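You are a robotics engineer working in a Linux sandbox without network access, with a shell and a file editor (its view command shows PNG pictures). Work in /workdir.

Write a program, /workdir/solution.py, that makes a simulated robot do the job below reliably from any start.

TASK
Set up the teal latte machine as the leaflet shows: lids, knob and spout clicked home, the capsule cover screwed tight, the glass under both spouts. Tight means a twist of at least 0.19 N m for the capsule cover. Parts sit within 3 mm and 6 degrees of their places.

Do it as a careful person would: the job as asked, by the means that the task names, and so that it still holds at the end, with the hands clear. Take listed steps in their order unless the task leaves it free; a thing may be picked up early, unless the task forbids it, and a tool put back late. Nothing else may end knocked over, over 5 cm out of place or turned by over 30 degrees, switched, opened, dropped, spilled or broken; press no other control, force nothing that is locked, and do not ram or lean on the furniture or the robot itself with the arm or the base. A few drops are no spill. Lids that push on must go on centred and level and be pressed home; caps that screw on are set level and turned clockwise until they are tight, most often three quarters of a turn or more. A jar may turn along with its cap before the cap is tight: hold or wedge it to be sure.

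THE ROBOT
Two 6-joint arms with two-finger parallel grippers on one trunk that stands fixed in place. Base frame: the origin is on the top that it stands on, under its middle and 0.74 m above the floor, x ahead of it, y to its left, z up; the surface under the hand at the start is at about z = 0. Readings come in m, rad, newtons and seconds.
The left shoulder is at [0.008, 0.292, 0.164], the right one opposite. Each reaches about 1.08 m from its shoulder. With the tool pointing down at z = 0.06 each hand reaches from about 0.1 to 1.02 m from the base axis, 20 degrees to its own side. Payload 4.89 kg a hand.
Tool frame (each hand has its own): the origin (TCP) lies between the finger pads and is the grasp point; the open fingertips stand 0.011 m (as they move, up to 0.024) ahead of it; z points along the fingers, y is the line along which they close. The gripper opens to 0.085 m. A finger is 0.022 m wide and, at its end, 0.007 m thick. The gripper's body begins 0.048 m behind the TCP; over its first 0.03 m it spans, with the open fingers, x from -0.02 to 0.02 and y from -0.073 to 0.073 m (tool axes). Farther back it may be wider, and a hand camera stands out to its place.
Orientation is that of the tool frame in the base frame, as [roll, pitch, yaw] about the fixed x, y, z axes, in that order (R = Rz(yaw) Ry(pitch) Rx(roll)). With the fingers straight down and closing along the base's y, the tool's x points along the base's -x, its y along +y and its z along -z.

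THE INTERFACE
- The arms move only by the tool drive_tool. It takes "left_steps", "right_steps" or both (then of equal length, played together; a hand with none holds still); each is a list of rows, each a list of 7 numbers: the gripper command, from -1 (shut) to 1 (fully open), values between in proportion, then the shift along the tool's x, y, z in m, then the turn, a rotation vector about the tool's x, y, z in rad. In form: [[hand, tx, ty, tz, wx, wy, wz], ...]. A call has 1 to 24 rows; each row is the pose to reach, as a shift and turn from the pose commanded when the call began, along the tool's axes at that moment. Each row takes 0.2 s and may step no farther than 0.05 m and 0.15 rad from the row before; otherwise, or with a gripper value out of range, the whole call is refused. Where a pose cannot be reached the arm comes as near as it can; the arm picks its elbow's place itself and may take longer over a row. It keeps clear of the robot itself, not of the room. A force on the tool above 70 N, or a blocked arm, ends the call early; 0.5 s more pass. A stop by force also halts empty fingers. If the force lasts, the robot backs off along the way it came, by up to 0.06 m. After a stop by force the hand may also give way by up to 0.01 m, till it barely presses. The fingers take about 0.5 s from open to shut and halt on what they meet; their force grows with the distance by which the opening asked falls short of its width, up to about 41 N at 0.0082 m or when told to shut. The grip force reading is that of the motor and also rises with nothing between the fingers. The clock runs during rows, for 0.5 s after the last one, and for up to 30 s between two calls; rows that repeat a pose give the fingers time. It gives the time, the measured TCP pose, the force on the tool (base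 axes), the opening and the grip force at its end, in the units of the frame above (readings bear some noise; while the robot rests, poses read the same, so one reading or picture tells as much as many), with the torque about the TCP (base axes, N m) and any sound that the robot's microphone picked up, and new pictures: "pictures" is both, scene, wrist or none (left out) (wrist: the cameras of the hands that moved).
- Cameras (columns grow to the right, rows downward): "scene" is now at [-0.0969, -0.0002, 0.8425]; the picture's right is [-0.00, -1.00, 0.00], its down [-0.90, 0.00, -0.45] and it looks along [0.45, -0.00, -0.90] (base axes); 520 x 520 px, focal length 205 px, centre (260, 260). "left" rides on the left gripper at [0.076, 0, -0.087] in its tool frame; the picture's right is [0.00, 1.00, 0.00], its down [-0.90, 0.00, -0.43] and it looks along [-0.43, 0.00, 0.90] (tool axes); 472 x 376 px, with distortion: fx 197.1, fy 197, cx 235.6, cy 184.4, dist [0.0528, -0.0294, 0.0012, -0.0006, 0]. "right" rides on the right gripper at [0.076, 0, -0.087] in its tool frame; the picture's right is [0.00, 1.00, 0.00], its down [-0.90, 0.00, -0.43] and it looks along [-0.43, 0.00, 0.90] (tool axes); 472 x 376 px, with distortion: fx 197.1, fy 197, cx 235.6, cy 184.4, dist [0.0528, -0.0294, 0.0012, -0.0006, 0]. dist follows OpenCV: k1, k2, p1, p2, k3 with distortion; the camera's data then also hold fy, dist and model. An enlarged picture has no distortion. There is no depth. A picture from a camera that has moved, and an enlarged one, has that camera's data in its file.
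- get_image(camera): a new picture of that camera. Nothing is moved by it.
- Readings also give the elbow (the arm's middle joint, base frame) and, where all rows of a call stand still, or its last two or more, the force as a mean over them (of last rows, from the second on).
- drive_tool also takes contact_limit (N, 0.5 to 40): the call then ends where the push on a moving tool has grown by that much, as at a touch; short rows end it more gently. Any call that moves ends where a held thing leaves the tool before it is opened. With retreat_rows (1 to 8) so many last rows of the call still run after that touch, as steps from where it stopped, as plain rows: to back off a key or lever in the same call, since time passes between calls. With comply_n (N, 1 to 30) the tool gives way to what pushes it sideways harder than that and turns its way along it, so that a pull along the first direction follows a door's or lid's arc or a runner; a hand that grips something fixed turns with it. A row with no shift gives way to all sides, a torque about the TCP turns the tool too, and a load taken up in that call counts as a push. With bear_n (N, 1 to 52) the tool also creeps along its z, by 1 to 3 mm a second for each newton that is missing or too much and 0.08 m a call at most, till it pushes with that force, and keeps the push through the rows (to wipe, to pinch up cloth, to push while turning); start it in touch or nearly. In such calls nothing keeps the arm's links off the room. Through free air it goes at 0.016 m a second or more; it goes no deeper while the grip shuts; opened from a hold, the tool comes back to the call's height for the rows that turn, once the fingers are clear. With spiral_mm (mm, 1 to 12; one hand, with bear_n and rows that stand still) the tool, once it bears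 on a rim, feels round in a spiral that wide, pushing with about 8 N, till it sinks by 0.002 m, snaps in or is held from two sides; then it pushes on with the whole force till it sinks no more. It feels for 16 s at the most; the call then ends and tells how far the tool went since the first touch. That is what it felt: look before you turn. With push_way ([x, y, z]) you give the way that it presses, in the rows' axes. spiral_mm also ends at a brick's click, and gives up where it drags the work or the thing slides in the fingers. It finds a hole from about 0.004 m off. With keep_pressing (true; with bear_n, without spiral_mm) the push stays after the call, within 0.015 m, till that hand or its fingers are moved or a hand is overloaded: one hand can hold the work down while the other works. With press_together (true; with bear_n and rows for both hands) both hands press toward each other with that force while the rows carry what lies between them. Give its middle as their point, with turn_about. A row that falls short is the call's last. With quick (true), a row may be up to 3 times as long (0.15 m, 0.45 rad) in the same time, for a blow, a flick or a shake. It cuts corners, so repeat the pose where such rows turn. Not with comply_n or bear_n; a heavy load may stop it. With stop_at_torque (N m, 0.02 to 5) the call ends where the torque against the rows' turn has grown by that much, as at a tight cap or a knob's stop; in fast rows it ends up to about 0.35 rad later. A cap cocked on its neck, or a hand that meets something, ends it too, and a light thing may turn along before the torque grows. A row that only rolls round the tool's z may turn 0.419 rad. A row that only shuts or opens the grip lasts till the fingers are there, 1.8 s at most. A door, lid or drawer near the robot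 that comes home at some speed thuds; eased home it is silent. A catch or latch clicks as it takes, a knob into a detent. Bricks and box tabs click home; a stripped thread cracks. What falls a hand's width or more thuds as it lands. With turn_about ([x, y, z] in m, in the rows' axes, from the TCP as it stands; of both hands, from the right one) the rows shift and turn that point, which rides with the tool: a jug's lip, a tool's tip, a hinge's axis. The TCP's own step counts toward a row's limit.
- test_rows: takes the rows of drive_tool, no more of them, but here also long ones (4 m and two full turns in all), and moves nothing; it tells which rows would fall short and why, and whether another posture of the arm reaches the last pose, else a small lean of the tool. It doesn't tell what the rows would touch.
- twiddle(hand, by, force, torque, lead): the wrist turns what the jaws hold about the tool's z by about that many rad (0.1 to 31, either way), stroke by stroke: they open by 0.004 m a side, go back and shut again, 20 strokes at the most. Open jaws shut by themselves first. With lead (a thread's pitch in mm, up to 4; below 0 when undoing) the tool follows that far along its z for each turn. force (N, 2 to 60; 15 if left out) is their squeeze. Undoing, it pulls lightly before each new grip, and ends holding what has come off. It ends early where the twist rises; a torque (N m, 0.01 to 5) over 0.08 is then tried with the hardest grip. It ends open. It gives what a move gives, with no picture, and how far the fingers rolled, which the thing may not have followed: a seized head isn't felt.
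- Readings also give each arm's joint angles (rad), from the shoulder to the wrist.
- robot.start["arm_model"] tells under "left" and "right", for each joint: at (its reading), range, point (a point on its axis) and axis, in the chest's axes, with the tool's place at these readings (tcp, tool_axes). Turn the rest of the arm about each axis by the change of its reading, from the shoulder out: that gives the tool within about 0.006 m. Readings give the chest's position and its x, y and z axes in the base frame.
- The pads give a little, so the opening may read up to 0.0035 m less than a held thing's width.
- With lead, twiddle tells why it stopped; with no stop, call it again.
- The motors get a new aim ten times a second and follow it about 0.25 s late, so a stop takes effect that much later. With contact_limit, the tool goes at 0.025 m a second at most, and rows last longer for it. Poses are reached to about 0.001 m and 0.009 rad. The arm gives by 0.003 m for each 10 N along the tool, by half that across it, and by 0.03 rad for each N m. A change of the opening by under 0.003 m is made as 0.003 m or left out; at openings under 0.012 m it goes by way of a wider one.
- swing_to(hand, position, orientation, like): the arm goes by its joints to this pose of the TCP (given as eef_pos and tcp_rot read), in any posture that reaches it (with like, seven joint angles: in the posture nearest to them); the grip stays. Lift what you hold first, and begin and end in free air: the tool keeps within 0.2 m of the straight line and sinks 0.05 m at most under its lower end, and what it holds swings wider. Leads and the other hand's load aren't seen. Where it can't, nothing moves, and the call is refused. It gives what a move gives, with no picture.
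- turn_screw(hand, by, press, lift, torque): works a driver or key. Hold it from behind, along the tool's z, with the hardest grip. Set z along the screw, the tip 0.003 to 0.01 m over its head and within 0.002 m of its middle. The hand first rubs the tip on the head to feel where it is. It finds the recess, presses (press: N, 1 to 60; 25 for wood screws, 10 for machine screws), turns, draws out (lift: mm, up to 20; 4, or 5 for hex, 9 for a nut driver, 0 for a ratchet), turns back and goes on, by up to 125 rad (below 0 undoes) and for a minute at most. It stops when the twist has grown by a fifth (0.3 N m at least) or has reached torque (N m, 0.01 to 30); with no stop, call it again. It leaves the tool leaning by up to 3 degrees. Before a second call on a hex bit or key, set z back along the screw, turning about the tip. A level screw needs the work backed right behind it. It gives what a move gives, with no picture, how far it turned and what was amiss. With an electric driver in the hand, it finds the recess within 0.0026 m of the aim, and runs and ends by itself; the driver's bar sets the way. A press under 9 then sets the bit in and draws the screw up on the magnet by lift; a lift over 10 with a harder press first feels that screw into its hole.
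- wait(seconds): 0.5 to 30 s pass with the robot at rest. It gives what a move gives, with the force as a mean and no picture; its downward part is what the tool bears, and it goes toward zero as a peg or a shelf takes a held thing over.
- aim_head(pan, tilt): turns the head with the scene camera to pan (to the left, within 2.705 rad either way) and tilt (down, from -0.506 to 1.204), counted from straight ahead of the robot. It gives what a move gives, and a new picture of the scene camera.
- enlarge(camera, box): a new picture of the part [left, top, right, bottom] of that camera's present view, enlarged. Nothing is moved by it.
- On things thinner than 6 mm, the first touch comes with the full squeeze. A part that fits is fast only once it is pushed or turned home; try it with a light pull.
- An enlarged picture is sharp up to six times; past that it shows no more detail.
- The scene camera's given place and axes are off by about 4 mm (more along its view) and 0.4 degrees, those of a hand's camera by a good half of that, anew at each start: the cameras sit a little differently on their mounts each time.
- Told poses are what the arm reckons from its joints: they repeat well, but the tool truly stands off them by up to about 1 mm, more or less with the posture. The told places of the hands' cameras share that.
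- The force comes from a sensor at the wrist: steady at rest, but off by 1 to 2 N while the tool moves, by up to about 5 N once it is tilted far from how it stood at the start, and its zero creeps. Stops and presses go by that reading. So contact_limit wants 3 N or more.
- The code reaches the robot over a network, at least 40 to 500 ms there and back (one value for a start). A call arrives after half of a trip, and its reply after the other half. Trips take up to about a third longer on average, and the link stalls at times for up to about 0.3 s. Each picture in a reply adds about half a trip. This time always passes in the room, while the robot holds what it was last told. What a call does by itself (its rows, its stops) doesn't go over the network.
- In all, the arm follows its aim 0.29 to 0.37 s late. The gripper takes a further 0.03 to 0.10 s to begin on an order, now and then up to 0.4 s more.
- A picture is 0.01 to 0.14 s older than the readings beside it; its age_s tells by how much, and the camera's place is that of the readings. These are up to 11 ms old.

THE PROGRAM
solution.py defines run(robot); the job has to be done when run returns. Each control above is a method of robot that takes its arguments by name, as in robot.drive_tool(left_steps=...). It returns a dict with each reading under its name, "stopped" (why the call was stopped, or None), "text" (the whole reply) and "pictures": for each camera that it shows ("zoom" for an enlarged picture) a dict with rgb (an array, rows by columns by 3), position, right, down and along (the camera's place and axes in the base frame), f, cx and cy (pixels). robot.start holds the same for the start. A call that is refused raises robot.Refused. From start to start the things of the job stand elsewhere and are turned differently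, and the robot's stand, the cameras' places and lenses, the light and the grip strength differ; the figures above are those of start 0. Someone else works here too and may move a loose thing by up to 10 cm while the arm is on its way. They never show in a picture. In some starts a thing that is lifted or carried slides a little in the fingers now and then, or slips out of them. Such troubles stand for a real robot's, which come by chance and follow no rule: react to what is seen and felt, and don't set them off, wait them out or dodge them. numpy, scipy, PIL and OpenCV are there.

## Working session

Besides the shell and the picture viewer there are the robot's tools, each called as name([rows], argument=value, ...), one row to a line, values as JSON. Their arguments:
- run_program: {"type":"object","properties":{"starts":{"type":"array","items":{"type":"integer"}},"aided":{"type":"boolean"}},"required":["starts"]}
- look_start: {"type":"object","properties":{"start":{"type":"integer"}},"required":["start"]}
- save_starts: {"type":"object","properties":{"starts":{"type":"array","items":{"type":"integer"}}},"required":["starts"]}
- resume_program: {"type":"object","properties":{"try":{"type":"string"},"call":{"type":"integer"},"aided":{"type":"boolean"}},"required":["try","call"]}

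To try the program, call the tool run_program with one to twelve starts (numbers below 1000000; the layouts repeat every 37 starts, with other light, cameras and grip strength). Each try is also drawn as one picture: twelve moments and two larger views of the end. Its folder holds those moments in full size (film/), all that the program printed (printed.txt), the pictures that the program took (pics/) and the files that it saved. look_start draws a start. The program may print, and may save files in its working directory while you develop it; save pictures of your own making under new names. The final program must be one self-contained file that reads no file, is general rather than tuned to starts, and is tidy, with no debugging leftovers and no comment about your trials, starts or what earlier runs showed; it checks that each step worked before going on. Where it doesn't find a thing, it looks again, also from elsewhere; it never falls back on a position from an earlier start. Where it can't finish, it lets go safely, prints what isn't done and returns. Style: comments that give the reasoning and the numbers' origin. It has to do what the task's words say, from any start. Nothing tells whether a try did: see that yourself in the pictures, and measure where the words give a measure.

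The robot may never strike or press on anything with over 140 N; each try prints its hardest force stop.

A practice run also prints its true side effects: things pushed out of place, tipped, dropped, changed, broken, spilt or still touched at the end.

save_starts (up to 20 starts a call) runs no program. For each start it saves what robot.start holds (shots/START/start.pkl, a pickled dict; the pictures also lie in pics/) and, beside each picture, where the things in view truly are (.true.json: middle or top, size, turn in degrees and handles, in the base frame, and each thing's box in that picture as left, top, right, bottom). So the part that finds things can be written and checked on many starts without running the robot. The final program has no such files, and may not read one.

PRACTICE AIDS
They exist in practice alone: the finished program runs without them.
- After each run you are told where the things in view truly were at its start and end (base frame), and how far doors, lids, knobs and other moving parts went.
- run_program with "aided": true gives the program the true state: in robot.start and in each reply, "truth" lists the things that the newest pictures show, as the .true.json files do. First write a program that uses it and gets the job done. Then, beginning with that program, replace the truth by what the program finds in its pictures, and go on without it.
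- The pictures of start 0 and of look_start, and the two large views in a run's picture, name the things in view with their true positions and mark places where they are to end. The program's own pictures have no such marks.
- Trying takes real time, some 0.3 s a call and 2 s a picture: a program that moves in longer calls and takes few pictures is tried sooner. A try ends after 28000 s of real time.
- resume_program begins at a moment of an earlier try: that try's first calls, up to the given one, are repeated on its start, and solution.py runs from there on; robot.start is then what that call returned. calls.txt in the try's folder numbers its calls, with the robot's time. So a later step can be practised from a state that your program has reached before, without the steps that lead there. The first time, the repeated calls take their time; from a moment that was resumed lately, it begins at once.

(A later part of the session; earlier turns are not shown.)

```bash
cd /workdir && cat src/f_arm.py src/g_cell.py
```

```text
# ------------------------------------------------------------------- arms

class Arm:
    """The kinematics of one arm, elbow up, with the lengths of robot.start['arm_model'].

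    The left arm is the mirror image of the right one, so both are worked out as a right arm.
    """
    UPPER, FORE, SHOULDER, ASIDE, WRIST, TOOL = .425, .392, .164, .134, .1, .2421
    # The joints' ranges less a reserve, and off the stretched elbow and the flat wrist, where small steps
    # of the tool ask for large ones of the joints. A tighter elbow would fold the wrist onto the shoulder.
    LOW = np.array([-2.9, -1.6, .3, -1.05, .4, -2.97])
    HIGH = np.array([2.9, 1.9, 2.74, 4.65, 2.74, 2.97])
    # Radii of the balls of links(): column, shoulder, upper arm, elbow, forearm, wrist.
    RADII = np.repeat([.078, .066, .058, .066, .048, .05], [3, 3, 6, 4, 6, 8])
    # Towards things, each long link counts as thick all along as the housings at its ends.
    BULK = np.maximum(RADII, np.repeat([0, .086, 0, .082, 0, .076, 0], [4, 1, 1, 6, 3, 8, 7]))

    def __init__(self, base):
        self.mirror = np.array([1., -np.sign(base[1]), 1.])
        self.base = np.array([base[0], -abs(base[1]), self.SHOULDER])
        # The balls are rough, so the links keep this much more away from things.
        self.margin = 3 * MM

    @staticmethod
    def _plane(pan):
        return np.c_[np.cos(pan), np.sin(pan), 0 * pan], np.c_[-np.sin(pan), np.cos(pan), 0 * pan]

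    def solve(self, poses):
        """Joint angles for each of these tool poses; NaN where there are none."""
        poses = np.reshape(poses, (-1, 4, 4))
        x, z, tcp = (poses[:, :3, k] * self.mirror for k in (0, 2, 3))
        wrist = tcp - self.TOOL * z - self.base
        with np.errstate(invalid='ignore'):
            pan = np.arctan2(wrist[:, 1], wrist[:, 0]) - np.arcsin(self.ASIDE / np.hypot(*wrist[:, :2].T))
            ahead, side = self._plane(pan)
            link = unit(np.cross(z, side))
            end = wrist - self.WRIST * link
            far, high = (end * ahead).sum(1), end[:, 2]
            elbow = np.arccos((far ** 2 + high ** 2 - self.UPPER ** 2 - self.FORE ** 2) / (2 * self.UPPER * self.FORE))
            lift = np.arctan2(far, high) - np.arctan2(self.FORE * np.sin(elbow), self.UPPER + self.FORE * np.cos(elbow))
            pitch = lift + elbow + math.pi / 2 - np.arctan2((link * ahead).sum(1), link[:, 2])
            roll = np.arctan2((x * np.cross(link, z)).sum(1), -(x * link).sum(1))
            joints = np.c_[pan, lift, elbow, wrap(pitch - 1.8) + 1.8, np.arccos((z * side).sum(1)), roll]
        joints[~((joints > self.LOW) & (joints < self.HIGH)).all(1)] = np.nan
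        return joints

    def links(self, joints):
        """The tool poses, and the middles of the balls that fill the links, for these joints."""
        pan, lift, elbow, pitch, swing, roll = np.reshape(joints, (-1, 6)).T
        ahead, side = self._plane(pan)

        def leaning(angle):
            return np.sin(angle)[:, None] * ahead + np.cos(angle)[:, None] * UP

        upper, fore = self.UPPER * leaning(lift), self.FORE * leaning(lift + elbow)
        link = leaning(lift + elbow + math.pi / 2 - pitch)
        z = np.cos(swing)[:, None] * side + np.sin(swing)[:, None] * np.cross(side, link)
        x = np.sin(roll)[:, None] * np.cross(link, z) - np.cos(roll)[:, None] * link
        end = upper + fore + self.ASIDE * side
        wrist = end + self.WRIST * link
        balls = ([0 * side + UP * d for d in (-.13, -.06, .01)] + [side * d for d in (.07, .138, .158)]
                 + [upper * k / 7 + .138 * side for k in range(1, 7)] + [upper + side * d for d in (.158, .11, .06, .01)]
                 + [upper + fore * k / 7 + .007 * side for k in range(1, 7)]
                 + [end - side * d for d in (.127, .09, .05)] + [end + link * d for d in (-.02, .04)]
                 + [wrist + z * d for d in (-.02, .02, .05)])
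        poses = np.tile(np.eye(4), (len(pan), 1, 1))
        x, z = x * self.mirror, z * self.mirror
        poses[:, :3] = np.dstack([x, np.cross(z, x), z, (self.base + wrist) * self.mirror + self.TOOL * z])
        return poses, (self.base + np.stack(balls, 1)) * self.mirror


def carried(poses, points):
    """These points of the tool frame, for each of the poses."""
    return points[:, :3] @ poses[:, :3, :3].transpose(0, 2, 1) + poses[:, None, :3, 3]


def block_gaps(points, frame, size):
    """Distance from each point to a block with rounded upright corners; negative inside."""
    local = np.abs((points - frame[:3, 3]) @ frame[:3, :3]) - size[:3]
    x, y, z = local[..., 0] + size[3], local[..., 1] + size[3], local[..., 2]
    side = np.hypot(np.maximum(x, 0), np.maximum(y, 0)) + np.minimum(np.maximum(x, y), 0) - size[3]
    return np.hypot(np.maximum(side, 0), np.maximum(z, 0)) + np.minimum(np.maximum(side, z), 0)


def blocks_of(places):
    return [(pose @ frame, size) for thing, pose in places.items() for frame, size in thing.shape.blocks]


def clearance(points, places):
    """Distance from each point to the nearest of these things."""
    return np.min([np.ones(points.shape[:-1])] + [block_gaps(points, *block) for block in blocks_of(places)], axis=0)


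def ball_gaps(middles, radii, others, other_radii):
    """The least gap between two sets of balls, for each row."""
    squares = ((middles ** 2).sum(-1)[..., None] + (others ** 2).sum(-1)[..., None, :]
               - 2 * middles @ np.swapaxes(others, -1, -2))
    return (np.sqrt(np.maximum(squares, 0)) - radii[:, None] - other_radii).min((-1, -2))


def small_steps(postures):
    return np.vstack([np.linspace(a, b, 2 + int(np.abs(b - a).max() / .025)) for a, b in zip(postures, postures[1:])])


class Space:
    """The room that one arm has, among the things at their places and beside the other arm."""
    FAR = .05

    def __init__(self, arm, places, other, other_joints):
        """With other_joints None, the other arm counts only with its fixed column."""
        self.arm = arm
        self.blocks = blocks_of(places)
        poses, links = other.links(np.zeros(6) if other_joints is None else other_joints)
        body = hand_balls(.085)[1]
        count = 3 if other_joints is None else None
        self.other = np.vstack([links[0], carried(poses, body)[0], poses[0, :3, 3]])[:count]
        # The robot itself refuses to come close to its other arm.
        self.other_radii = np.r_[other.RADII, body[:, 3], .055][:count] + .02
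        # The shoulder sweeps low round the column. No way leads past a tall thing that stands there.
        swings = np.arange(-100, 101) * .025
        shoulders = arm.links(np.outer(arm.joints[0] + swings, (1, 0, 0, 0, 0, 0)))[1][:, 3:6]
        gaps = (clearance(shoulders, places) - arm.BULK[3:6]).min(1)
        blocked = swings[gaps < min(6 * MM, gaps[100] - MM)]
        self.pans = arm.joints[0] + np.r_[blocked[blocked < 0].max(initial=-9), blocked[blocked > 0].min(initial=9)]

    def gaps(self, joints, width, load=None, landing=False):
        """The least free distance (FAR at the most, -1 out of reach) in each posture.

        load is (part, its pose in the tool). In landing, the fingers may come down close to
        what lies under them.
        """
        joints = np.reshape(joints, (-1, 6))
        gaps = np.full(len(joints), -1.)
        valid = np.isfinite(joints).all(1) & (joints[:, 0] > self.pans[0]) & (joints[:, 0] < self.pans[1])
        if not valid.any():
            return gaps
        poses, links = self.arm.links(joints[valid])
        fingers, body = hand_balls(round(width, 3))
        if load:
            hull = apply(load[1], load[0].shape.hull)
            fingers = np.vstack([fingers, np.c_[hull, np.full(len(hull), 2 * MM)]])
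        groups = [(links[:, 6:], self.arm.BULK[6:] + self.arm.margin, False),
                  (carried(poses, body), body[:, 3], False), (carried(poses, fingers), fingers[:, 3], landing)]
        least = np.minimum(self.FAR, ball_gaps(links[:, 6:], self.arm.RADII[6:] + 4 * MM, self.other, self.other_radii))
        for middles, radii, lands in groups:
            centre, lowest = middles.mean(1), (middles[..., 2] - radii).min(1)
            extent = (np.linalg.norm(middles - centre[:, None], axis=2) + radii).max(1)
            for frame, size in self.blocks:
                rows = block_gaps(centre, frame, size) - extent < least
                if lands:
                    rows &= lowest < frame[2, 3] + np.abs(frame[2, :3]) @ size[:3] - MM
                if rows.any():
                    least[rows] = np.minimum(least[rows], (block_gaps(middles[rows], frame, size) - radii).min(1))
        for middles, radii, _ in groups[1:]:
            least = np.minimum(least, ball_gaps(middles, radii, self.other, self.other_radii))
            least = np.minimum(least, ball_gaps(middles, radii, links[:, :20], self.arm.RADII[:20] + .01))
        folded = ball_gaps(links[:, 22:], self.arm.RADII[22:], links[:, :12], self.arm.RADII[:12] + .022)
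        gaps[valid] = np.minimum(least, folded)
        return gaps

    def line_gaps(self, lines, width):
        """The least gap along each of these chains of tool poses, which lead to a part or away from it."""
        joints = self.arm.solve(lines).reshape(len(lines), -1, 6)
        # A jump of a joint means that the wrist would have to unwind on the way.
        joints[~(np.abs(np.diff(joints, axis=1)).max((1, 2), initial=0) < 1)] = np.nan
        return self.gaps(joints, width, landing=True).reshape(len(lines), -1).min(1)

    def route(self, start, goal, width, load=None, floor=0., patience=200):
        """Joint angles, in small steps, of a free way between two postures; or None.

        The lowest way straight over the things, and over the floor, comes first: a load that
        slips then falls least far.
        """
        ends = np.array([start, goal])
        tight = self.gaps(ends, width, load) - 1.5 * MM
        if not np.isfinite(ends).all() or tight[1] < -1.5 * MM:
            return None
        poses = self.arm.links(ends)[0]

        def free(postures):
            """Away from its ends a way keeps 20 mm clear of everything."""
            away = np.linalg.norm(self.arm.links(postures)[0][:, None, :3, 3] - poses[:, :3, 3], axis=2)
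            needed = np.minimum(.02, (tight + .1 * np.maximum(away - .03, 0)).min(1))
            return self.gaps(postures, width, load) >= needed

        def climb(end, height):
            """The postures up from one end; a tilted hand may first draw back from under something."""
            pose = poses[end]
            rise = max(0, height - pose[2, 3]) * UP
            back = -.05 * unit(pose[:3, 2] * (1, 1, 0)) + min(.02, rise[2]) * UP
            for first in (rise / 4, back):
                way = np.vstack([ends[end], self.arm.solve([shift(*first + (rise - first[2] * UP) * k / 3) @ pose
                                                            for k in range(4)])])
                if np.isfinite(way).all() and free(small_steps(way)).all():
                    return way
            return ends[end:end + 1]

        for height in np.arange(max(floor, poses[:, 2, 3].min()), .56, .04):
            way = small_steps([*climb(0, height), *climb(1, height)[::-1]])
            if free(way[::4]).all() and free(way).all():
                return way
        return self.roam([list(climb(end, .3)) for end in (0, 1)], free, patience)

    def roam(self, stems, free, patience):
        """Grow a tree of free ways from each stem, towards chance postures, till the two meet."""
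        trees = [[stem[:k + 1] for k in range(len(stem))] for stem in stems]

        def grow(tree, target):
            way = min(tree, key=lambda way: norm((way[-1] - target) * (1, 1, 1, .5, .5, .2)))
            steps = small_steps([way[-1], target])
            count = int(np.argmin(np.r_[free(steps), False]))
            if count == len(steps) or count > 4:
                tree.append(way + [steps[-1 if count == len(steps) else count - 3]])
            return count == len(steps)

        for attempt in range(patience):
            stray = CHANCE.normal(0, (.4, .35, .45, .25, .25, .6))
            # The wrist makes up for shoulder and elbow, so that the hand stays about as level as it is.
            stray[3] += stray[1] + stray[2]
            target = stems[0][-1] + (stems[1][-1] - stems[0][-1]) * CHANCE.uniform() + stray
            first, second = trees[::1 if attempt % 2 else -1]
            grow(first, np.clip(target, self.arm.LOW + .1, self.arm.HIGH - .1))
            if grow(second, first[-1][-1]):
                way, kept = trees[0][-1] + trees[1][-1][::-1], [0]
                while kept[-1] < len(way) - 1:
                    kept.append(next(k for k in range(len(way) - 1, kept[-1], -1)
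                                     if k == kept[-1] + 1 or free(small_steps([way[kept[-1]], way[k]])).all()))
                return small_steps([way[k] for k in kept])
        return None


# -------------------------------------------------------------- the robot

class Trouble(Exception):
    """A step has not worked; the text tells what was seen or felt."""


class Hand(Arm):
    """An arm with its latest readings, its camera, and what it holds: (part, its pose in the tool)."""

    def __init__(self, side, start):
        super().__init__(start['arm_model'][side]['point'][0])
        self.side = side
        self.opening = .085
        self.load = None
        self.read(start)
        self.camera = Camera(start['pictures'][side], self.pose)

    def read(self, reply):
        self.pose = shift(*reply[self.side + '_eef_pos'])
        self.pose[:3, :3] = Rotation.from_euler('xyz', reply[self.side + '_tcp_rot']).as_matrix()
        self.joints = np.delete(reply[self.side + '_joint angles'], 2)
        self.width = float(np.clip(reply[self.side + '_gripper_width'], 0, .085))
        self.force = np.array(reply[self.side + '_contact_force'], float)

    @property
    def load_pose(self):
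        return self.pose @ self.load[1]

    @property
    def pads_yaw(self):
        """The heading of the pads' faces, across the line along which they close."""
        return math.atan2(-self.pose[0, 1], self.pose[1, 1])

    def carrying_to(self, pose):
        """The tool pose that brings the load to this pose."""
        return pose @ inv(self.load[1])


class Camera:
    """A camera's lens and whole picture, and how it rides on its carrier: as told, and the correction to that."""

    def __init__(self, picture, carrier):
        self.whole = {key: picture[key] for key in ('rgb', 'f', 'cx', 'cy')}
        told = shift(*picture['position'])
        told[:3, :3] = Rotation.from_matrix(np.transpose([picture[k] for k in ('right', 'down', 'along')])).as_matrix()
        self.on_carrier = inv(carrier) @ told
        self.mount = np.zeros(6)


def eased(length):
    """Stops from 0 to 1 along a way that is this many full steps long, slower at both ends.

    The last stop comes twice: the arm lags by a third of a second, and readings are wanted at rest.
    """
    speeds = [min(1., .35 * (k + 1)) for k in range(int(length / 2) + 3)]
    count = next(n for n in range(1, len(speeds) + 1) if 2 * sum(speeds[:n]) >= length)
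    steps = np.array(speeds[:count] + speeds[count - 1::-1] + [0])
    return np.cumsum(steps) / steps.sum()


class Cell:
    """The robot, and where the things are thought to be."""

    def __init__(self, robot):
        self.robot = robot
        self.hands = [Hand('left', robot.start), Hand('right', robot.start)]
        self.scene = Camera(robot.start['pictures']['scene'], np.eye(4))
        self.places = {BENCH: np.eye(4), MAST: np.eye(4)}
        self.seated = []
        # The parts that have fallen at some time, and so may lie in any attitude.
        self.dropped = set()
        # (thing, pose) for where a missing thing may be: still to be looked at, and looked at in vain.
        self.hunches, self.tried = [], []
        # Where to search first. The arms' feet hide most from the scene camera.
        self.trail = [hand.base * hand.mirror for hand in self.hands]
        # Whether the part in work has clicked home or has been screwed tight.
        self.fast = False
        # After one hard stop, every move is made slowly and ends at a touch.
        self.wary = False

    def call(self, control, **arguments):
        try:
            reply = getattr(self.robot, control)(**arguments)
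        except self.robot.Refused as refusal:
            raise Trouble(f'{control} was refused: {refusal}') from refusal
        for hand in self.hands:
            if hand.side + '_eef_pos' in reply:
                hand.read(reply)
        self.fast |= 'snap' in reply['text']
        self.wary |= 'passed its limit' in str(reply['stopped'])
        for hand in self.hands:
            stop = str(hand.side + '_steps' in arguments and reply['stopped'])
            hand.margin += .012 * ('on something' in stop)
            # Shut on a load, the fingers stand some 8 mm wider than they are asked to.
            if hand.load and ('left the tool' in stop or hand.width < hand.opening + MM):
                part, pose, hand.load = hand.load[0], hand.load_pose, None
                # It has fallen into its seat, if it was over that, or else onto the bench.
                seat = self.places[part.host] @ part.seat if part.host in self.places else np.eye(4)
                over = norm(seat[:2, 3] - pose[:2, 3]) < .03
                self.dropped.add(part)
                self.lose(part, standing(*pose[:2, 3], yaw_of(pose), over * seat[2, 3]))
                raise Trouble(f'the {part.name} has slipped out of the fingers')
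        return reply

    def other(self, hand):
        return self.hands[hand is self.hands[0]]

    def missing(self):
        held = [hand.load[0] for hand in self.hands if hand.load]
        return [thing for thing in (MACHINE, BLOCK, *PARTS) if thing not in (*self.places, *self.seated, *held)]

    def attitudes(self, things):
        """(thing, rest, span of headings) for each way in which these things may stand or lie.

        Much looks nearly the same turned by half, so each half turn counts as a way of its own.
        """
        return [(thing, rest, (start, min(start + math.pi, last))) for thing in things
                for rest, (first, last) in thing.rests + thing.falls * (thing in self.dropped)
                for start in np.arange(first, max(last, first + DEG), math.pi)]

    def lose(self, thing, pose):
        """Give up a thing's place, with those of the parts on it, and search from this pose on."""
        stuck = [part for part in IN_BLOCK if part not in self.seated]
        for lost in (thing, *{MACHINE: self.seated, BLOCK: stuck}.get(thing, ())):
            self.places.pop(lost, None)
        self.hunches.append((thing, pose))
        self.trail = [pose[:3, 3]]

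    def open_hunches(self):
        """The hunches that are still worth a look; the block's holes count among them."""
        holes = [(part, self.places[BLOCK] @ hole) for part, hole in IN_BLOCK.items()
                 if BLOCK in self.places and part not in self.dropped]
        return [(thing, pose) for thing, pose in holes + self.hunches
                if thing in self.missing() and vacant(thing, pose, self.places)
                and not any(other is thing and alike(thing, pose, there) for other, there in self.tried)]

    def with_seated(self, places):
        """Add to these places those of the parts that sit on the machine."""
        for part in self.seated:
            if part.host in places:
                places.setdefault(part, places[part.host] @ part.seat)
        return places

    def space(self, hand, beside=True):
        """The hand's room among all that is known or suspected, with the other arm beside it or not."""
        places = self.with_seated({**dict(self.open_hunches()[::-1]), **self.places})
        return Space(hand, places, self.other(hand), self.other(hand).joints if beside else None)

    def drive(self, hand, poses, **options):
        """Play these tool poses as rows. Gives the last reply, at the first stop at the latest."""
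        origin = hand.pose
        for first in range(0, len(poses), 24):
            steps = [inv(origin) @ pose for pose in poses[first:first + 24]]
            rows = [[hand.opening / .0425 - 1, *map(float, step[:3, 3]), *map(float, rotvec(step))] for step in steps]
            reply = self.call('drive_tool', **{hand.side + '_steps': rows}, **options)
            if reply['stopped']:
                break
            origin = origin @ steps[-1]
        return reply

    def line(self, hand, goal, step=.02, **options):
        """Go straight to the goal, by at most this step (m) a row."""
        way = inv(hand.pose) @ goal
        length = max(norm(way[:3, 3]) / step, norm(rotvec(way)) / .1)
        return self.drive(hand, [between(hand.pose, goal, share) for share in eased(length)], **options)

    def go(self, hand, goal, step=.02, **options):
        """Go straight to the goal, where nothing should be in the way."""
        self.arrive(hand, goal, self.line(hand, goal, step, **(self.guard() | options)))

    def guard(self):
        """15 N is well above what the wrist's sensor is off by in a tilted, moving hand."""
        return dict(contact_limit=15) if self.wary else {}

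    def arrive(self, hand, goal, reply):
        if reply['stopped']:
            raise Trouble(f'the {hand.side} hand was {reply["stopped"].split(";")[0]}')
        if norm(hand.pose[:3, 3] - goal[:3, 3]) > .01:
            raise Trouble(f'the {hand.side} hand fell short of its goal')

    def settle(self, hand, goal, point=(0, 0, 0), within=.2 * MM):
        """Work off what the joints' play leaves between the goal and this point of the tool."""
        for _ in range(4):
            if norm((apply(goal, point) - apply(hand.pose, point))[:2]) < within:
                break
            self.go(hand, goal)

    def jaws(self, hand, opening):
        hand.opening = float(np.clip(opening, 0, .085))
        self.drive(hand, [hand.pose] * 2)

    def route(self, hand, joints, patience=200):
        """While a thing's place isn't known, the hand keeps above the tallest."""
        return self.space(hand).route(hand.joints, joints, hand.width, hand.load, .25 * bool(self.missing()), patience)

    def gets_to(self, hand, postures):
        """Go to the first of these postures to which there is a free way, and tell whether there was one."""
        for joints in postures:
            if np.abs(joints - hand.joints).max() < .01:
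                return True
            if (way := self.route(hand, joints)) is not None:
                self.follow(hand, way, self.guard())
                return True
        return False

    def travel(self, hand, goal, feeling=0.):
        """Go to this tool pose by a way that is clear of everything. The planner has found one before, by chance.

        Within the distance 'feeling' of the goal the hand goes slowly and stops at a touch.
        """
        way = self.route(hand, hand.solve(goal)[0], 1000)
        if way is None:
            raise Trouble(f'no free way for the {hand.side} hand')
        points = hand.links(way)[0][:, :3, 3]
        near = np.argmax(np.linalg.norm(points - points[-1], axis=1) < feeling) if feeling else len(way)
        for stretch, guard in ((way[:near + 1], self.guard()), (way[near:], dict(contact_limit=8))):
            if len(stretch) > 1:
                self.follow(hand, stretch, guard)

    def follow(self, hand, way, guard):
        poses = hand.links(way)[0]
        # Rows may step 0.05 m and 0.15 rad; a load is carried more gently.
        lengths = [max(norm(b[:3, 3] - a[:3, 3]) / (.03 if hand.load else .04), norm(rotvec(inv(a) @ b)) / .125)
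                   for a, b in zip(poses, poses[1:])]
        along = np.r_[0, np.cumsum(lengths)]
        stops = eased(along[-1]) * along[-1]
        rows = hand.links(np.transpose([np.interp(stops, along, q) for q in way.T]))[0]
        self.arrive(hand, poses[-1], self.drive(hand, rows, **guard))

    def outlook(self, hand, joints=None, picture=None):
        """What this hand's camera (None: the scene camera) has in sight, as the arm stands or with these joints.

        Without a picture it serves to work out what would show.
        """
        camera, carrier, shapes, balls = hand.camera if hand else self.scene, np.eye(4), [], []
        for each in self.hands:
            supposed = each is hand and joints is not None
            poses, links = each.links(joints if supposed else each.joints)
            pose = poses[0] if supposed else each.pose
            carrier = pose if each is hand else carrier
            balls.append(np.c_[links[0], each.RADII])
            shapes.append((hand_shape(round(each.width, 3)), pose))
            if each.load:
                shapes.append((each.load[0].shape, pose @ each.load[1]))
        return View(picture or camera.whole, carrier @ camera.on_carrier, camera.mount,
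                    self.places, shapes, np.vstack(balls))

    def look(self, hand, points, margin=.012):
        """A picture by this hand's camera (None: the scene camera), enlarged to these points and a margin (m)."""
        view = self.outlook(hand)
        in_camera = apply(inv(view.pose), points)
        pixels, pad = view.pixels(in_camera), margin * view.f / max(in_camera[:, 2].min(), .05)
        low, high = np.clip(pixels.min(0) - pad, 0, view.size), np.clip(pixels.max(0) + pad, 0, view.size)
        # Enlarging by more than six shows no more detail.
        span = view.size * np.clip(((high - low) / view.size).max(), 1 / 6, 1)
        corner = np.clip((low + high - span) / 2, 0, view.size - span)
        box = [int(round(edge)) for edge in (*corner, *(corner + span))]
        reply = self.call('enlarge', camera=hand.side if hand else 'scene', box=box)
        return self.outlook(hand, picture=reply['pictures']['zoom'])
```

```bash
cd /workdir && cat dev/sabo.py dev/cases2.py tools/build.py; grep -h "Trouble\|Giving" runs/01[0-7]_*/printed.txt | sed 's/^#[0-9]* //' | sort | uniq -c | sort -rn | head -40
```

```text
LAYOUT_M={0: [0.373, -0.061], 1: [0.397, -0.015], 2: [0.357, 0.035], 3: [0.373, 0.084], 4: [0.345, 0.083], 5: [0.407, 0.072], 6: [0.395, 0.083], 7: [0.385, 0.027], 8: [0.306, -0.015], 9: [0.421, -0.066], 10: [0.351, -0.01], 11: [0.406, 0.102]}

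def _layout():
    c=DEV['truth']['teal latte machine']['centre'][:2]
    return min(LAYOUT_M,key=lambda i:norm(np.subtract(LAYOUT_M[i],c)))
def _spill(job,hand,tilt):
    part=hand.load[0]; trace(f"#{DEV['n']} == SPILL {part.name} {tilt}")
    for spot in itertools.islice(job.spots(part,hand.load_pose,part.falls[0][0]),0,None,8):
        tools=[]
        for z in (.06,.09,.12,.16):
            for yaw in range(0,360,30):
                for s in (1,-1):
                    T=tool_at((*spot[:2,3],z),yaw*DEG,s*min(tilt,130)*DEG,hand.width); q=hand.solve(T)[0]
                    if np.isfinite(q).all() and job.space(hand).gaps(q,.085,hand.load)[0]>.012: tools.append((z*30+np.abs(q-hand.joints).sum()*.3-lean_of(T@hand.load[1]),q))
        for _,q in sorted(tools,key=lambda t:t[0])[:12]:
            if job.route(hand,q) is not None:
                job.gets_to(hand,[q])
                job.robot.drive_tool(**{hand.side+'_steps':[[1,0,0,0,0,0,0]]*5})
                job.drive(hand,[hand.pose]*3)
                return
    trace('no way to spill')
_take=Job.take
def _take_and_spill(self,plan):
    _take(self,plan)
    tilt=DEV['spill'].pop(plan.part,None)
    if tilt: _spill(self,plan.hand,tilt)
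Job.take=_take_and_spill
def _rest(part,att):
    p=copy.copy(part); p.falls=[]; Part.may_fall(p,[att],[]); return p.falls[0][0]
def _lay_plan(job,part,att):
    old=part.grips; part.grips=old+part.fallen_grips+(grips(43,13.5,(90,),(60,-60,68,-68))+grips(55,6.5,(0,),(60,-60,68,-68)) if part is TANK_LID else [])
    try: return job.aside(part,bool,_rest(part,att))
    finally: part.grips=old
def _lay(job,part,atts):
    for att in atts:
        job.survey(part); trace(f"#{DEV['n']} == LAY {part.name} {att}")
        plan=_lay_plan(job,part,att)
        if not plan and fallen(job.places[part]):
            plan=next(filter(None,(job.aside(part,lambda places:(s:=copy.copy(job),setattr(s,'places',places),_lay_plan(s,part,att))[2],r) for r,_ in part.falls if abs(lean_of(r)-lean_of(job.places[part]))<.1)),None)
            if plan: job.take(plan); job.hand_on(plan,0); job.survey(part); plan=_lay_plan(job,part,att)
        if not plan: print('cannot lay',part.name,att); return
        job.take(plan); job.hand_on(plan,0)
    job.hunches=[]; job.dropped.add(part); job.lose(part,standing(*plan.spot[:2,3]+(.04,.03),0)); job.retire(*job.hands)
    job.call('get_image',camera='scene'); t=[t for n,t in DEV['truth'].items() if TRUE_NAMES.get(n) is part][0]
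    print('LAID',part.name,t['centre'],t.get('tilt'))
def _run(robot):
    order,DEV['spill']=CASES.get(_layout(),(PARTS,{})); DEV['spill']=dict(DEV['spill'])
    job=Job(robot)
    for part in order:
        if part.host is MACHINE or part.host in job.seated:
            try:
                if isinstance(DEV['spill'].get(part),list):
                    try: _lay(job,part,DEV['spill'].pop(part))
                    except Trouble as trouble: print('while laying:',trouble); job.wind_up()
                job.install(part)
            except Trouble as trouble:
                print(f'Giving up: {trouble}.'); job.wind_up()
            except Exception:
                trace(traceback.format_exc()); builtins.print(traceback.format_exc()[-500:]); job.wind_up()
    job.wind_up()
    print('Not fitted:',[part.name for part in order if part not in job.seated])
MILK=[CONTAINER,FROTHING_LID,TUBE,KNOB,SPOUT]
CASES={i:(MILK,{SPOUT:60} if i%2 else {}) for i in range(12)}
_ins=Job.insert
def _off_insert(self,hand,part,goal):
    if part is SPOUT and not _layout()%2:
        trace('OFFSET'); goal=goal@turn(z=(6 if _layout()%4 else -8)*DEG)
    return _ins(self,hand,part,goal)
Job.insert=_off_insert
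_wrap('straighten',True)
_st=Job.straighten
def _st2(self,plan):
    DEV['all']=True
    try: _st(self,plan)
    finally: DEV['all']=False
Job.straighten=_st2
import sys,glob
parts=sorted(glob.glob('/workdir/src/*.py'))+['/workdir/dev/%s.py'%n for n in sys.argv[1:]]
open('/workdir/solution.py','w').write(''.join(open(p).read() for p in parts))
compile(open('/workdir/solution.py').read(),'solution.py','exec')
print('built',sum(1 for _ in open('/workdir/solution.py')),'lines')
     40 Trouble: no free way for the left hand.
     25 Trouble: the machine is nowhere to be seen.
     22 Trouble: the right hand fell short of its goal.
     20 Trouble: the tank lid is nowhere to be seen.
     16 Trouble: no free way for the right hand.
     14 Trouble: the suction tube does not sit in the fingers as it was taken.
     12 Trouble: the left hand was stopped: stopped in row 4 (left hand): the force on the tool passed its limit at 85 N (the readings are from after the stop); the commanded pose is now the measured one.
     11 Trouble: the left hand fell short of its goal.
     11 Trouble: the fingers did not meet the milk spout.
     10 Trouble: the tank lid does not sit in the fingers as it was taken.
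      9 Giving up: the tank lid could not be fitted.
      8 Trouble: the water tank does not show where it was.
      8 Trouble: the drip tray has slipped out of the fingers.
      7 Trouble: the milk spout has slipped out of the fingers.
      7 Trouble: the left camera does not show the machine where it was found.
      7 Trouble: the froth knob does not go into its seat.
      6 Trouble: the left hand was stopped: stopped in row 4 (left hand): the force on the tool passed its limit at 86 N (the readings are from after the stop); the commanded pose is now the measured one.
      6 Trouble: the left hand was stopped: stopped in row 4 (left hand): the force on the tool passed its limit at 84 N (the readings are from after the stop); the commanded pose is now the measured one.
      5 Trouble: the tank lid has slipped out of the fingers.
      4 Trouble: the milk container does not show where it was.
      4 Trouble: the left hand was stopped: stopped in row 4 (left hand): the force on the tool passed its limit at 104 N (the readings are from after the stop); the commanded pose is now the measured one.
      4 Trouble: the frothing lid has slipped out of the fingers.
      4 Giving up: the milk spout could not be fitted.
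      3 Trouble: the suction tube does not show where it was.
      3 Trouble: the milk spout is nowhere to be seen.
      3 Trouble: the milk spout does not sit in the fingers as it was taken.
      3 Trouble: the milk spout does not show where it was.
      3 Trouble: the left hand was stopped: stopped in row 4 (left hand): the force on the tool passed its limit at 96 N (the readings are from after the stop); the commanded pose is now the measured one.
      3 Trouble: the left hand was stopped: stopped in row 4 (left hand): the force on the tool passed its limit at 94 N (the readings are from after the stop); the commanded pose is now the measured one.
      3 Trouble: the left hand was stopped: stopped in row 4 (left hand): the force on the tool passed its limit at 92 N (the readings are from after the stop); the commanded pose is now the measured one.
      3 Trouble: the left hand was stopped: stopped in row 4 (left hand): the force on the tool passed its limit at 101 N (the readings are from after the stop); the commanded pose is now the measured one.
      3 Trouble: the froth knob has slipped out of the fingers.
      3 Trouble: the drip grid is nowhere to be seen.
      3 Trouble: the capsule cover has slipped out of the fingers.
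      3 Giving up: x.
      3 Giving up: the frothing lid could not be fitted.
      2 Trouble: the tank lid does not show where it was.
      2 Trouble: the suction tube has slipped out of the fingers.
      2 Trouble: the right hand was stopped in row 6 (right hand): the force on the tool changed by as much as was asked.
      2 Trouble: the milk container has slipped out of the fingers.
```

```bash
cd /workdir && for f in runs/01[1-9]_*/trace.txt runs/020_*/trace.txt; do l=$(grep "^final milk spout" $f | cut -c18-); echo "$(dirname $f | cut -c6-) $l"; done | awk '{v=$NF; if (v<0) v=-v; if (v>=2 && v<20) print}' ; ls runs | cut -c1-3 | uniq -c | tr '\n' ' '
```

```text
012_start37 [183.32 -33.9  -95.72] 15.0
012_start41 [175.51 -53.44 -95.72] -8.0
012_start45 [184.06 -48.31 -95.72] 4.0
013_start74 [183.32 -33.9  -95.72] 15.0
013_start75 [168.67   3.87 -95.72] 5.0
013_start76 [191.74  -3.87 -95.72] 7.0
013_start78 [175.51 -53.44 -95.72] -8.0
013_start79 [247.82   0.4  -95.72] 16.0
013_start80 [189.45 -36.13 -95.72] 9.0
013_start82 [184.06 -48.31 -95.72] 4.0
013_start83 [ 125.79 -109.82  -95.72] -16.0
013_start85 [ 179.36 -113.5   -90.  ] -4.0
014_start74 [-0.79  0.04 -1.  ] 5.0
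014_start81 [151.88 -26.49 -95.72] -6.0
014_start82 [183.06 -48.27 -95.72] 4.0
015_start111 [183.21 -33.48 -95.72] 16.0
015_start112 [168.67   3.87 -95.72] 5.0
016_start149 [168.67   3.87 -95.72] 5.0
016_start152 [175.51 -53.44 -95.72] -8.0
016_start153 [247.82   0.4  -95.72] 16.0
016_start154 [189.45 -36.13 -95.72] 9.0
016_start157 [ 126.79 -109.82  -95.72] -16.0
018_start222 [-1.11  1.26 -1.  ] -4.0
018_start227 [-1.03  0.87 -1.  ] 3.0
019_start229 [-1.09  1.91 -1.  ] -5.0
019_start231 [-376.04  110.11  265.6 ] 18.0
020_start229 [-0.01  0.84 -1.  ] 2.0
020_start230 [-0.11  0.05 -1.  ] -8.0
      1 002       1 003       1 004       1 005       1 006       1 007       3 008      12 009       2 010       1 011       3 012      12 013      12 014       4 015      12 016      12 017       6 018       5 019       6 020 
```

```bash
cd /workdir && cat dev/log.py
```

```text
import pickle, traceback, os, builtins, time as _time
from PIL import Image as _Image
np.set_printoptions(precision=2,suppress=True,linewidth=200)
DEV={'truth':{},'n':0,'log':[],'job':None,'fits':[],'t':0,'notes':[]}
os.makedirs('fits',exist_ok=True)
_TR=open('trace.txt','w')
def trace(*a): builtins.print(*a,file=_TR,flush=True)
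def print(*a):
    trace('>>>',*a); builtins.print(f"#{DEV['n']}",*a)
SHAPES={id(t.shape):t for t in TRUE_NAMES.values()}
class _Robot:
    def __init__(s,robot): s.robot=robot; s.start=robot.start; s.Refused=robot.Refused
    def __getattr__(s,control):
        def f(**a):
            DEV['n']+=1; r=getattr(s.robot,control)(**a); DEV['last']=r; return r
        return f
_call=Cell.call
def _logged(self,control,**a):
    DEV['job']=self; DEV['last']=None
    try: return _call(self,control,**a)
    finally:
        if DEV['last']: _note(self,control,a,DEV['last'])
def _note(self,control,a,r):
    DEV['t']=r.get('time',DEV['t'])
    for t in r.get('truth') or []:
        o=DEV['truth'].get(t['name']); DEV['truth'][t['name']]=t
        th=TRUE_NAMES.get(t['name'])
        if o and th in self.places and th not in self.seated and DEV.get('stage')!='slide_tray' and norm(np.subtract(o['centre'],t['centre']))>.004 and norm(np.subtract(t['centre'][:2],self.places[th][:2,3]))>(.03 if th is SPOUT else .006): print(f"TRUTH MOVED {t['name']} {o['centre']} -> {t['centre']} tilt {t.get('tilt')}")
    extra=[l for l in r['text'].split('\n') if l and not l.startswith(('left_','right_','time','chest','head pan','left:','right:','zoom','scene','left joints allow','right joints allow'))]
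    h=[x for x in self.hands if x.side+'_steps' in a or a.get('hand')==x.side]
    if h and (r['stopped'] or extra or control!='drive_tool' or DEV.get('all')):
        h=h[0]; txt=' | '.join(extra).replace('the force on the tool changed by as much as was asked; the commanded pose now lies on the row\'s line, as far along as the tool got','TOUCH')
        trace(f"    #{DEV['n']} t={r['time']:.0f} {control} {h.side} p={h.pose[:3,3]*1e3} F={h.force} M={np.array(r[h.side+'_moment'])} w={h.width*1e3:.1f} ff={r[h.side+'_finger_force']}", txt[:330])
    for k,p in r['pictures'].items():
        DEV['log'].append(dict(p,n=DEV['n'],kind=k,cam=a.get('camera'),truth=dict(DEV['truth']),seen=[t['name'] for t in r.get('truth') or []],stage=DEV.get('stage'),
            places={t.name:P.copy() for t,P in self.places.items()},seated=[t.name for t in self.seated],scene_mount=self.scene.mount.copy(),
            hunches=[(t.name,P.copy()) for t,P in self.hunches],dropped=[t.name for t in self.dropped],
            hands={x.side:dict(pose=x.pose.copy(),joints=x.joints.copy(),width=x.width,mount=x.camera.mount.copy(),on_carrier=x.camera.on_carrier,load=x.load and (x.load[0].name,x.load[1].copy())) for x in self.hands}))
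        DEV['log'][-1]['rgb']=cv2.imencode('.png',p['rgb'])[1]
Cell.call=_logged
def _vs(thing,T):
    tr=true_places(DEV['truth'].values()).get(thing)
    return '' if tr is None else f"vs truth {(T[:3,3]-tr[:3,3])*1e3} {wrap(yaw_of(T)-yaw_of(tr),thing.period or 1e-9)/DEG:.1f}"
def _save(v,shape,T,label):
    im=v.rgb.copy()
    for p in v.edges(shape,inv(v.pose)@T)[1]: cv2.circle(im,tuple(np.round(p*8).astype(int)),6,(255,0,0),-1,cv2.LINE_AA,3)
    cv2.putText(im,f"{DEV['n']} {label}",(3,14),0,.5,(255,255,0),1,cv2.LINE_AA)
    _Image.fromarray(im).save(f"fits/{DEV['n']:04d}_{label[:-5].replace(' ','_')}.jpg",quality=85)
_refit=refit
def refit(view,shape,pose,spread,*a,**k):
    new,met=_refit(view,shape,pose,spread,*a,**k)
    if not DEV.get('seeking') and DEV.get('stage') in ('measure_seat','calibrate'): DEV['fits'].append((view,shape,pose,new,met))
    return new,met
_seek=seek
def seek(view,shape,pose,*a,**k):
    DEV['seeking']=True
    try: new,met=_seek(view,shape,pose,*a,**k)
    finally: DEV['seeking']=False
    if DEV.get('stage') in ('measure','measure_load','check'): DEV['fits'].append((view,shape,pose,new,met))
    return new,met
_fit=fit
def fit(terms,spread,reaches,start=0.):
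    x,met=_fit(terms,spread,reaches,start)
    if spread is AS_A_WHOLE: trace(f"    #{DEV['n']} whole met {met:.2f} x {x/MM_DEG}")
    return x,met
_cands=candidates
def candidates(rests,views):
    t0=_time.process_time(); out=_cands(rests,views)
    trace(f"    #{DEV['n']} search {len(rests)} rests, {len(views)} views, {_time.process_time()-t0:.1f} s")
    for m,t,T in out[:16]:
        if m>.3: trace(f"        {m:.2f} {t.name} {T[:3,3]*1e3} lean {lean_of(T)/DEG:.0f} {_vs(t,T)}")
    return out
_ident=identify
def identify(view,things,hunch):
    m,t,T=out=_ident(view,things,hunch)
    trace(f"    #{DEV['n']} identify {hunch[0].name} -> {m:.2f} {t.name} {T[:3,3]*1e3} lean {lean_of(T)/DEG:.0f} {_vs(t,T)}")
    _save(view,t.shape,T,f"{t.name} {m:.2f}")
    return out
_judge=judge
def judge(views,thing,pose):
    r=_judge(views,thing,pose)
    if DEV.get('stage')=='review': trace(f"    #{DEV['n']} review {DEV['log'][-1]['cam']} {thing.name} met {r[1]:.2f} moved {norm(r[0][:3,3]-pose[:3,3])*1e3:.1f}", 'DOUBT' if r[1]<.4 or norm(r[0][:3,3]-pose[:3,3])>.005 else '')
    return r
def _flush():
    F=DEV['fits']; DEV['fits']=[]
    for v,shape,pose,new,met in F:
        key=id(shape)
        thing=SHAPES[key]; name=thing.name
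        trace(f"    #{DEV['n']} {DEV.get('was')} {name} met {met:.2f} moved {(new[:3,3]-pose[:3,3])*1e3} {rotvec(inv(pose)@new)/DEG}",_vs(thing,new))
        _save(v,shape,new,f"{name} {met:.2f}")
def _wrap(name,announce,flush=False,after=None):
    f=getattr(Job,name,None)
    if f is None: return
    def g(self,*a,**k):
        d=[x.name if isinstance(x,Thing) else x.side if isinstance(x,Hand) else f"{x.part.name} [{x.hand.side} cost {x.cost:.1f} tilt {math.asin(np.clip(x.tool[2,0],-1,1))/-DEG:.0f} w {x.grip.width*1e3:.0f}{' BENCH' if x.spot is not None else ''}]" if isinstance(x,Plan) else '' for x in a]
        if announce: trace(f"#{DEV['n']} t={DEV['t']:.0f} == {name}",*d)
        old=DEV.get('stage'); DEV['stage']=name; was=DEV.get('all')
        if name in ('press',): DEV['all']=True
        if flush: DEV['fits']=[]
        try: return f(self,*a,**k)
        finally:
            DEV['stage']=old; DEV['all']=was; DEV['was']=name
            if flush: _flush()
            if after: after(self,*a)
    setattr(Job,name,g)
def _short(self,hand,part,goal=None):
    if hand.load and goal is not None: trace(f"    {part.name}: load - goal {(hand.load_pose[:3,3]-goal[:3,3])*1e3} F={hand.force}")
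def _cal(self,hand=None):
    c=hand.camera if hand else self.scene
    if MACHINE in self.places: trace('    mount',c.mount[:3]*1e3,c.mount[3:]/DEG,'machine',_vs(MACHINE,self.places[MACHINE]),'leaflet',_vs(LEAFLET,self.places.get(LEAFLET,np.eye(4))))
for _n in ('take','put','finish','set_down','slide_tray','press_with_fingertips','screw','back_off','detour','go_and_see','lose','wind_up','tiles','hand_on','righting','parking'): _wrap(_n,True)
_wrap('calibrate',True,True,after=_cal); _wrap('get_bearings',True,after=_cal)
for _n in ('review','follow_hunches'): _wrap(_n,False)
for _n in ('measure','measure_load','measure_seat','check'): _wrap(_n,False,True)
for _n in ('insert','press'): _wrap(_n,False,after=_short)
_run=run
def run(robot):
    for t in robot.start.get('truth') or []: DEV['truth'][t['name']]=t
    try: _run(_Robot(robot))
    except Exception:
        trace(traceback.format_exc()); builtins.print(traceback.format_exc()[-600:])
    pickle.dump(DEV['log'],open('log.pkl','wb'))
    job=DEV['job']
    if DEV['truth']:
        job.call('get_image',camera='scene')
        TP=true_places(DEV['truth'].values()); W={MACHINE:TP[MACHINE]}; bad=[]
        for p in PARTS:
            W[p]=W[p.host]@p.seat; d=inv(W[p])@TP[p]; yaw=wrap(yaw_of(d),p.period if len(p.turns)<3 else 1e-9)/DEG
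            trace('final',p.name,d[:3,3]*1e3,round(yaw,1))
            if norm(d[:3,3])>.0025 or abs(yaw)>4: bad.append(f"{p.name} {norm(d[:3,3])*1e3:.1f} mm {yaw:.0f} deg")
        builtins.print('off:',bad if len(bad)<4 else len(bad))
    builtins.print(f"calls {DEV['n']} time {DEV['t']:.0f} cpu {_time.process_time():.0f}")
```

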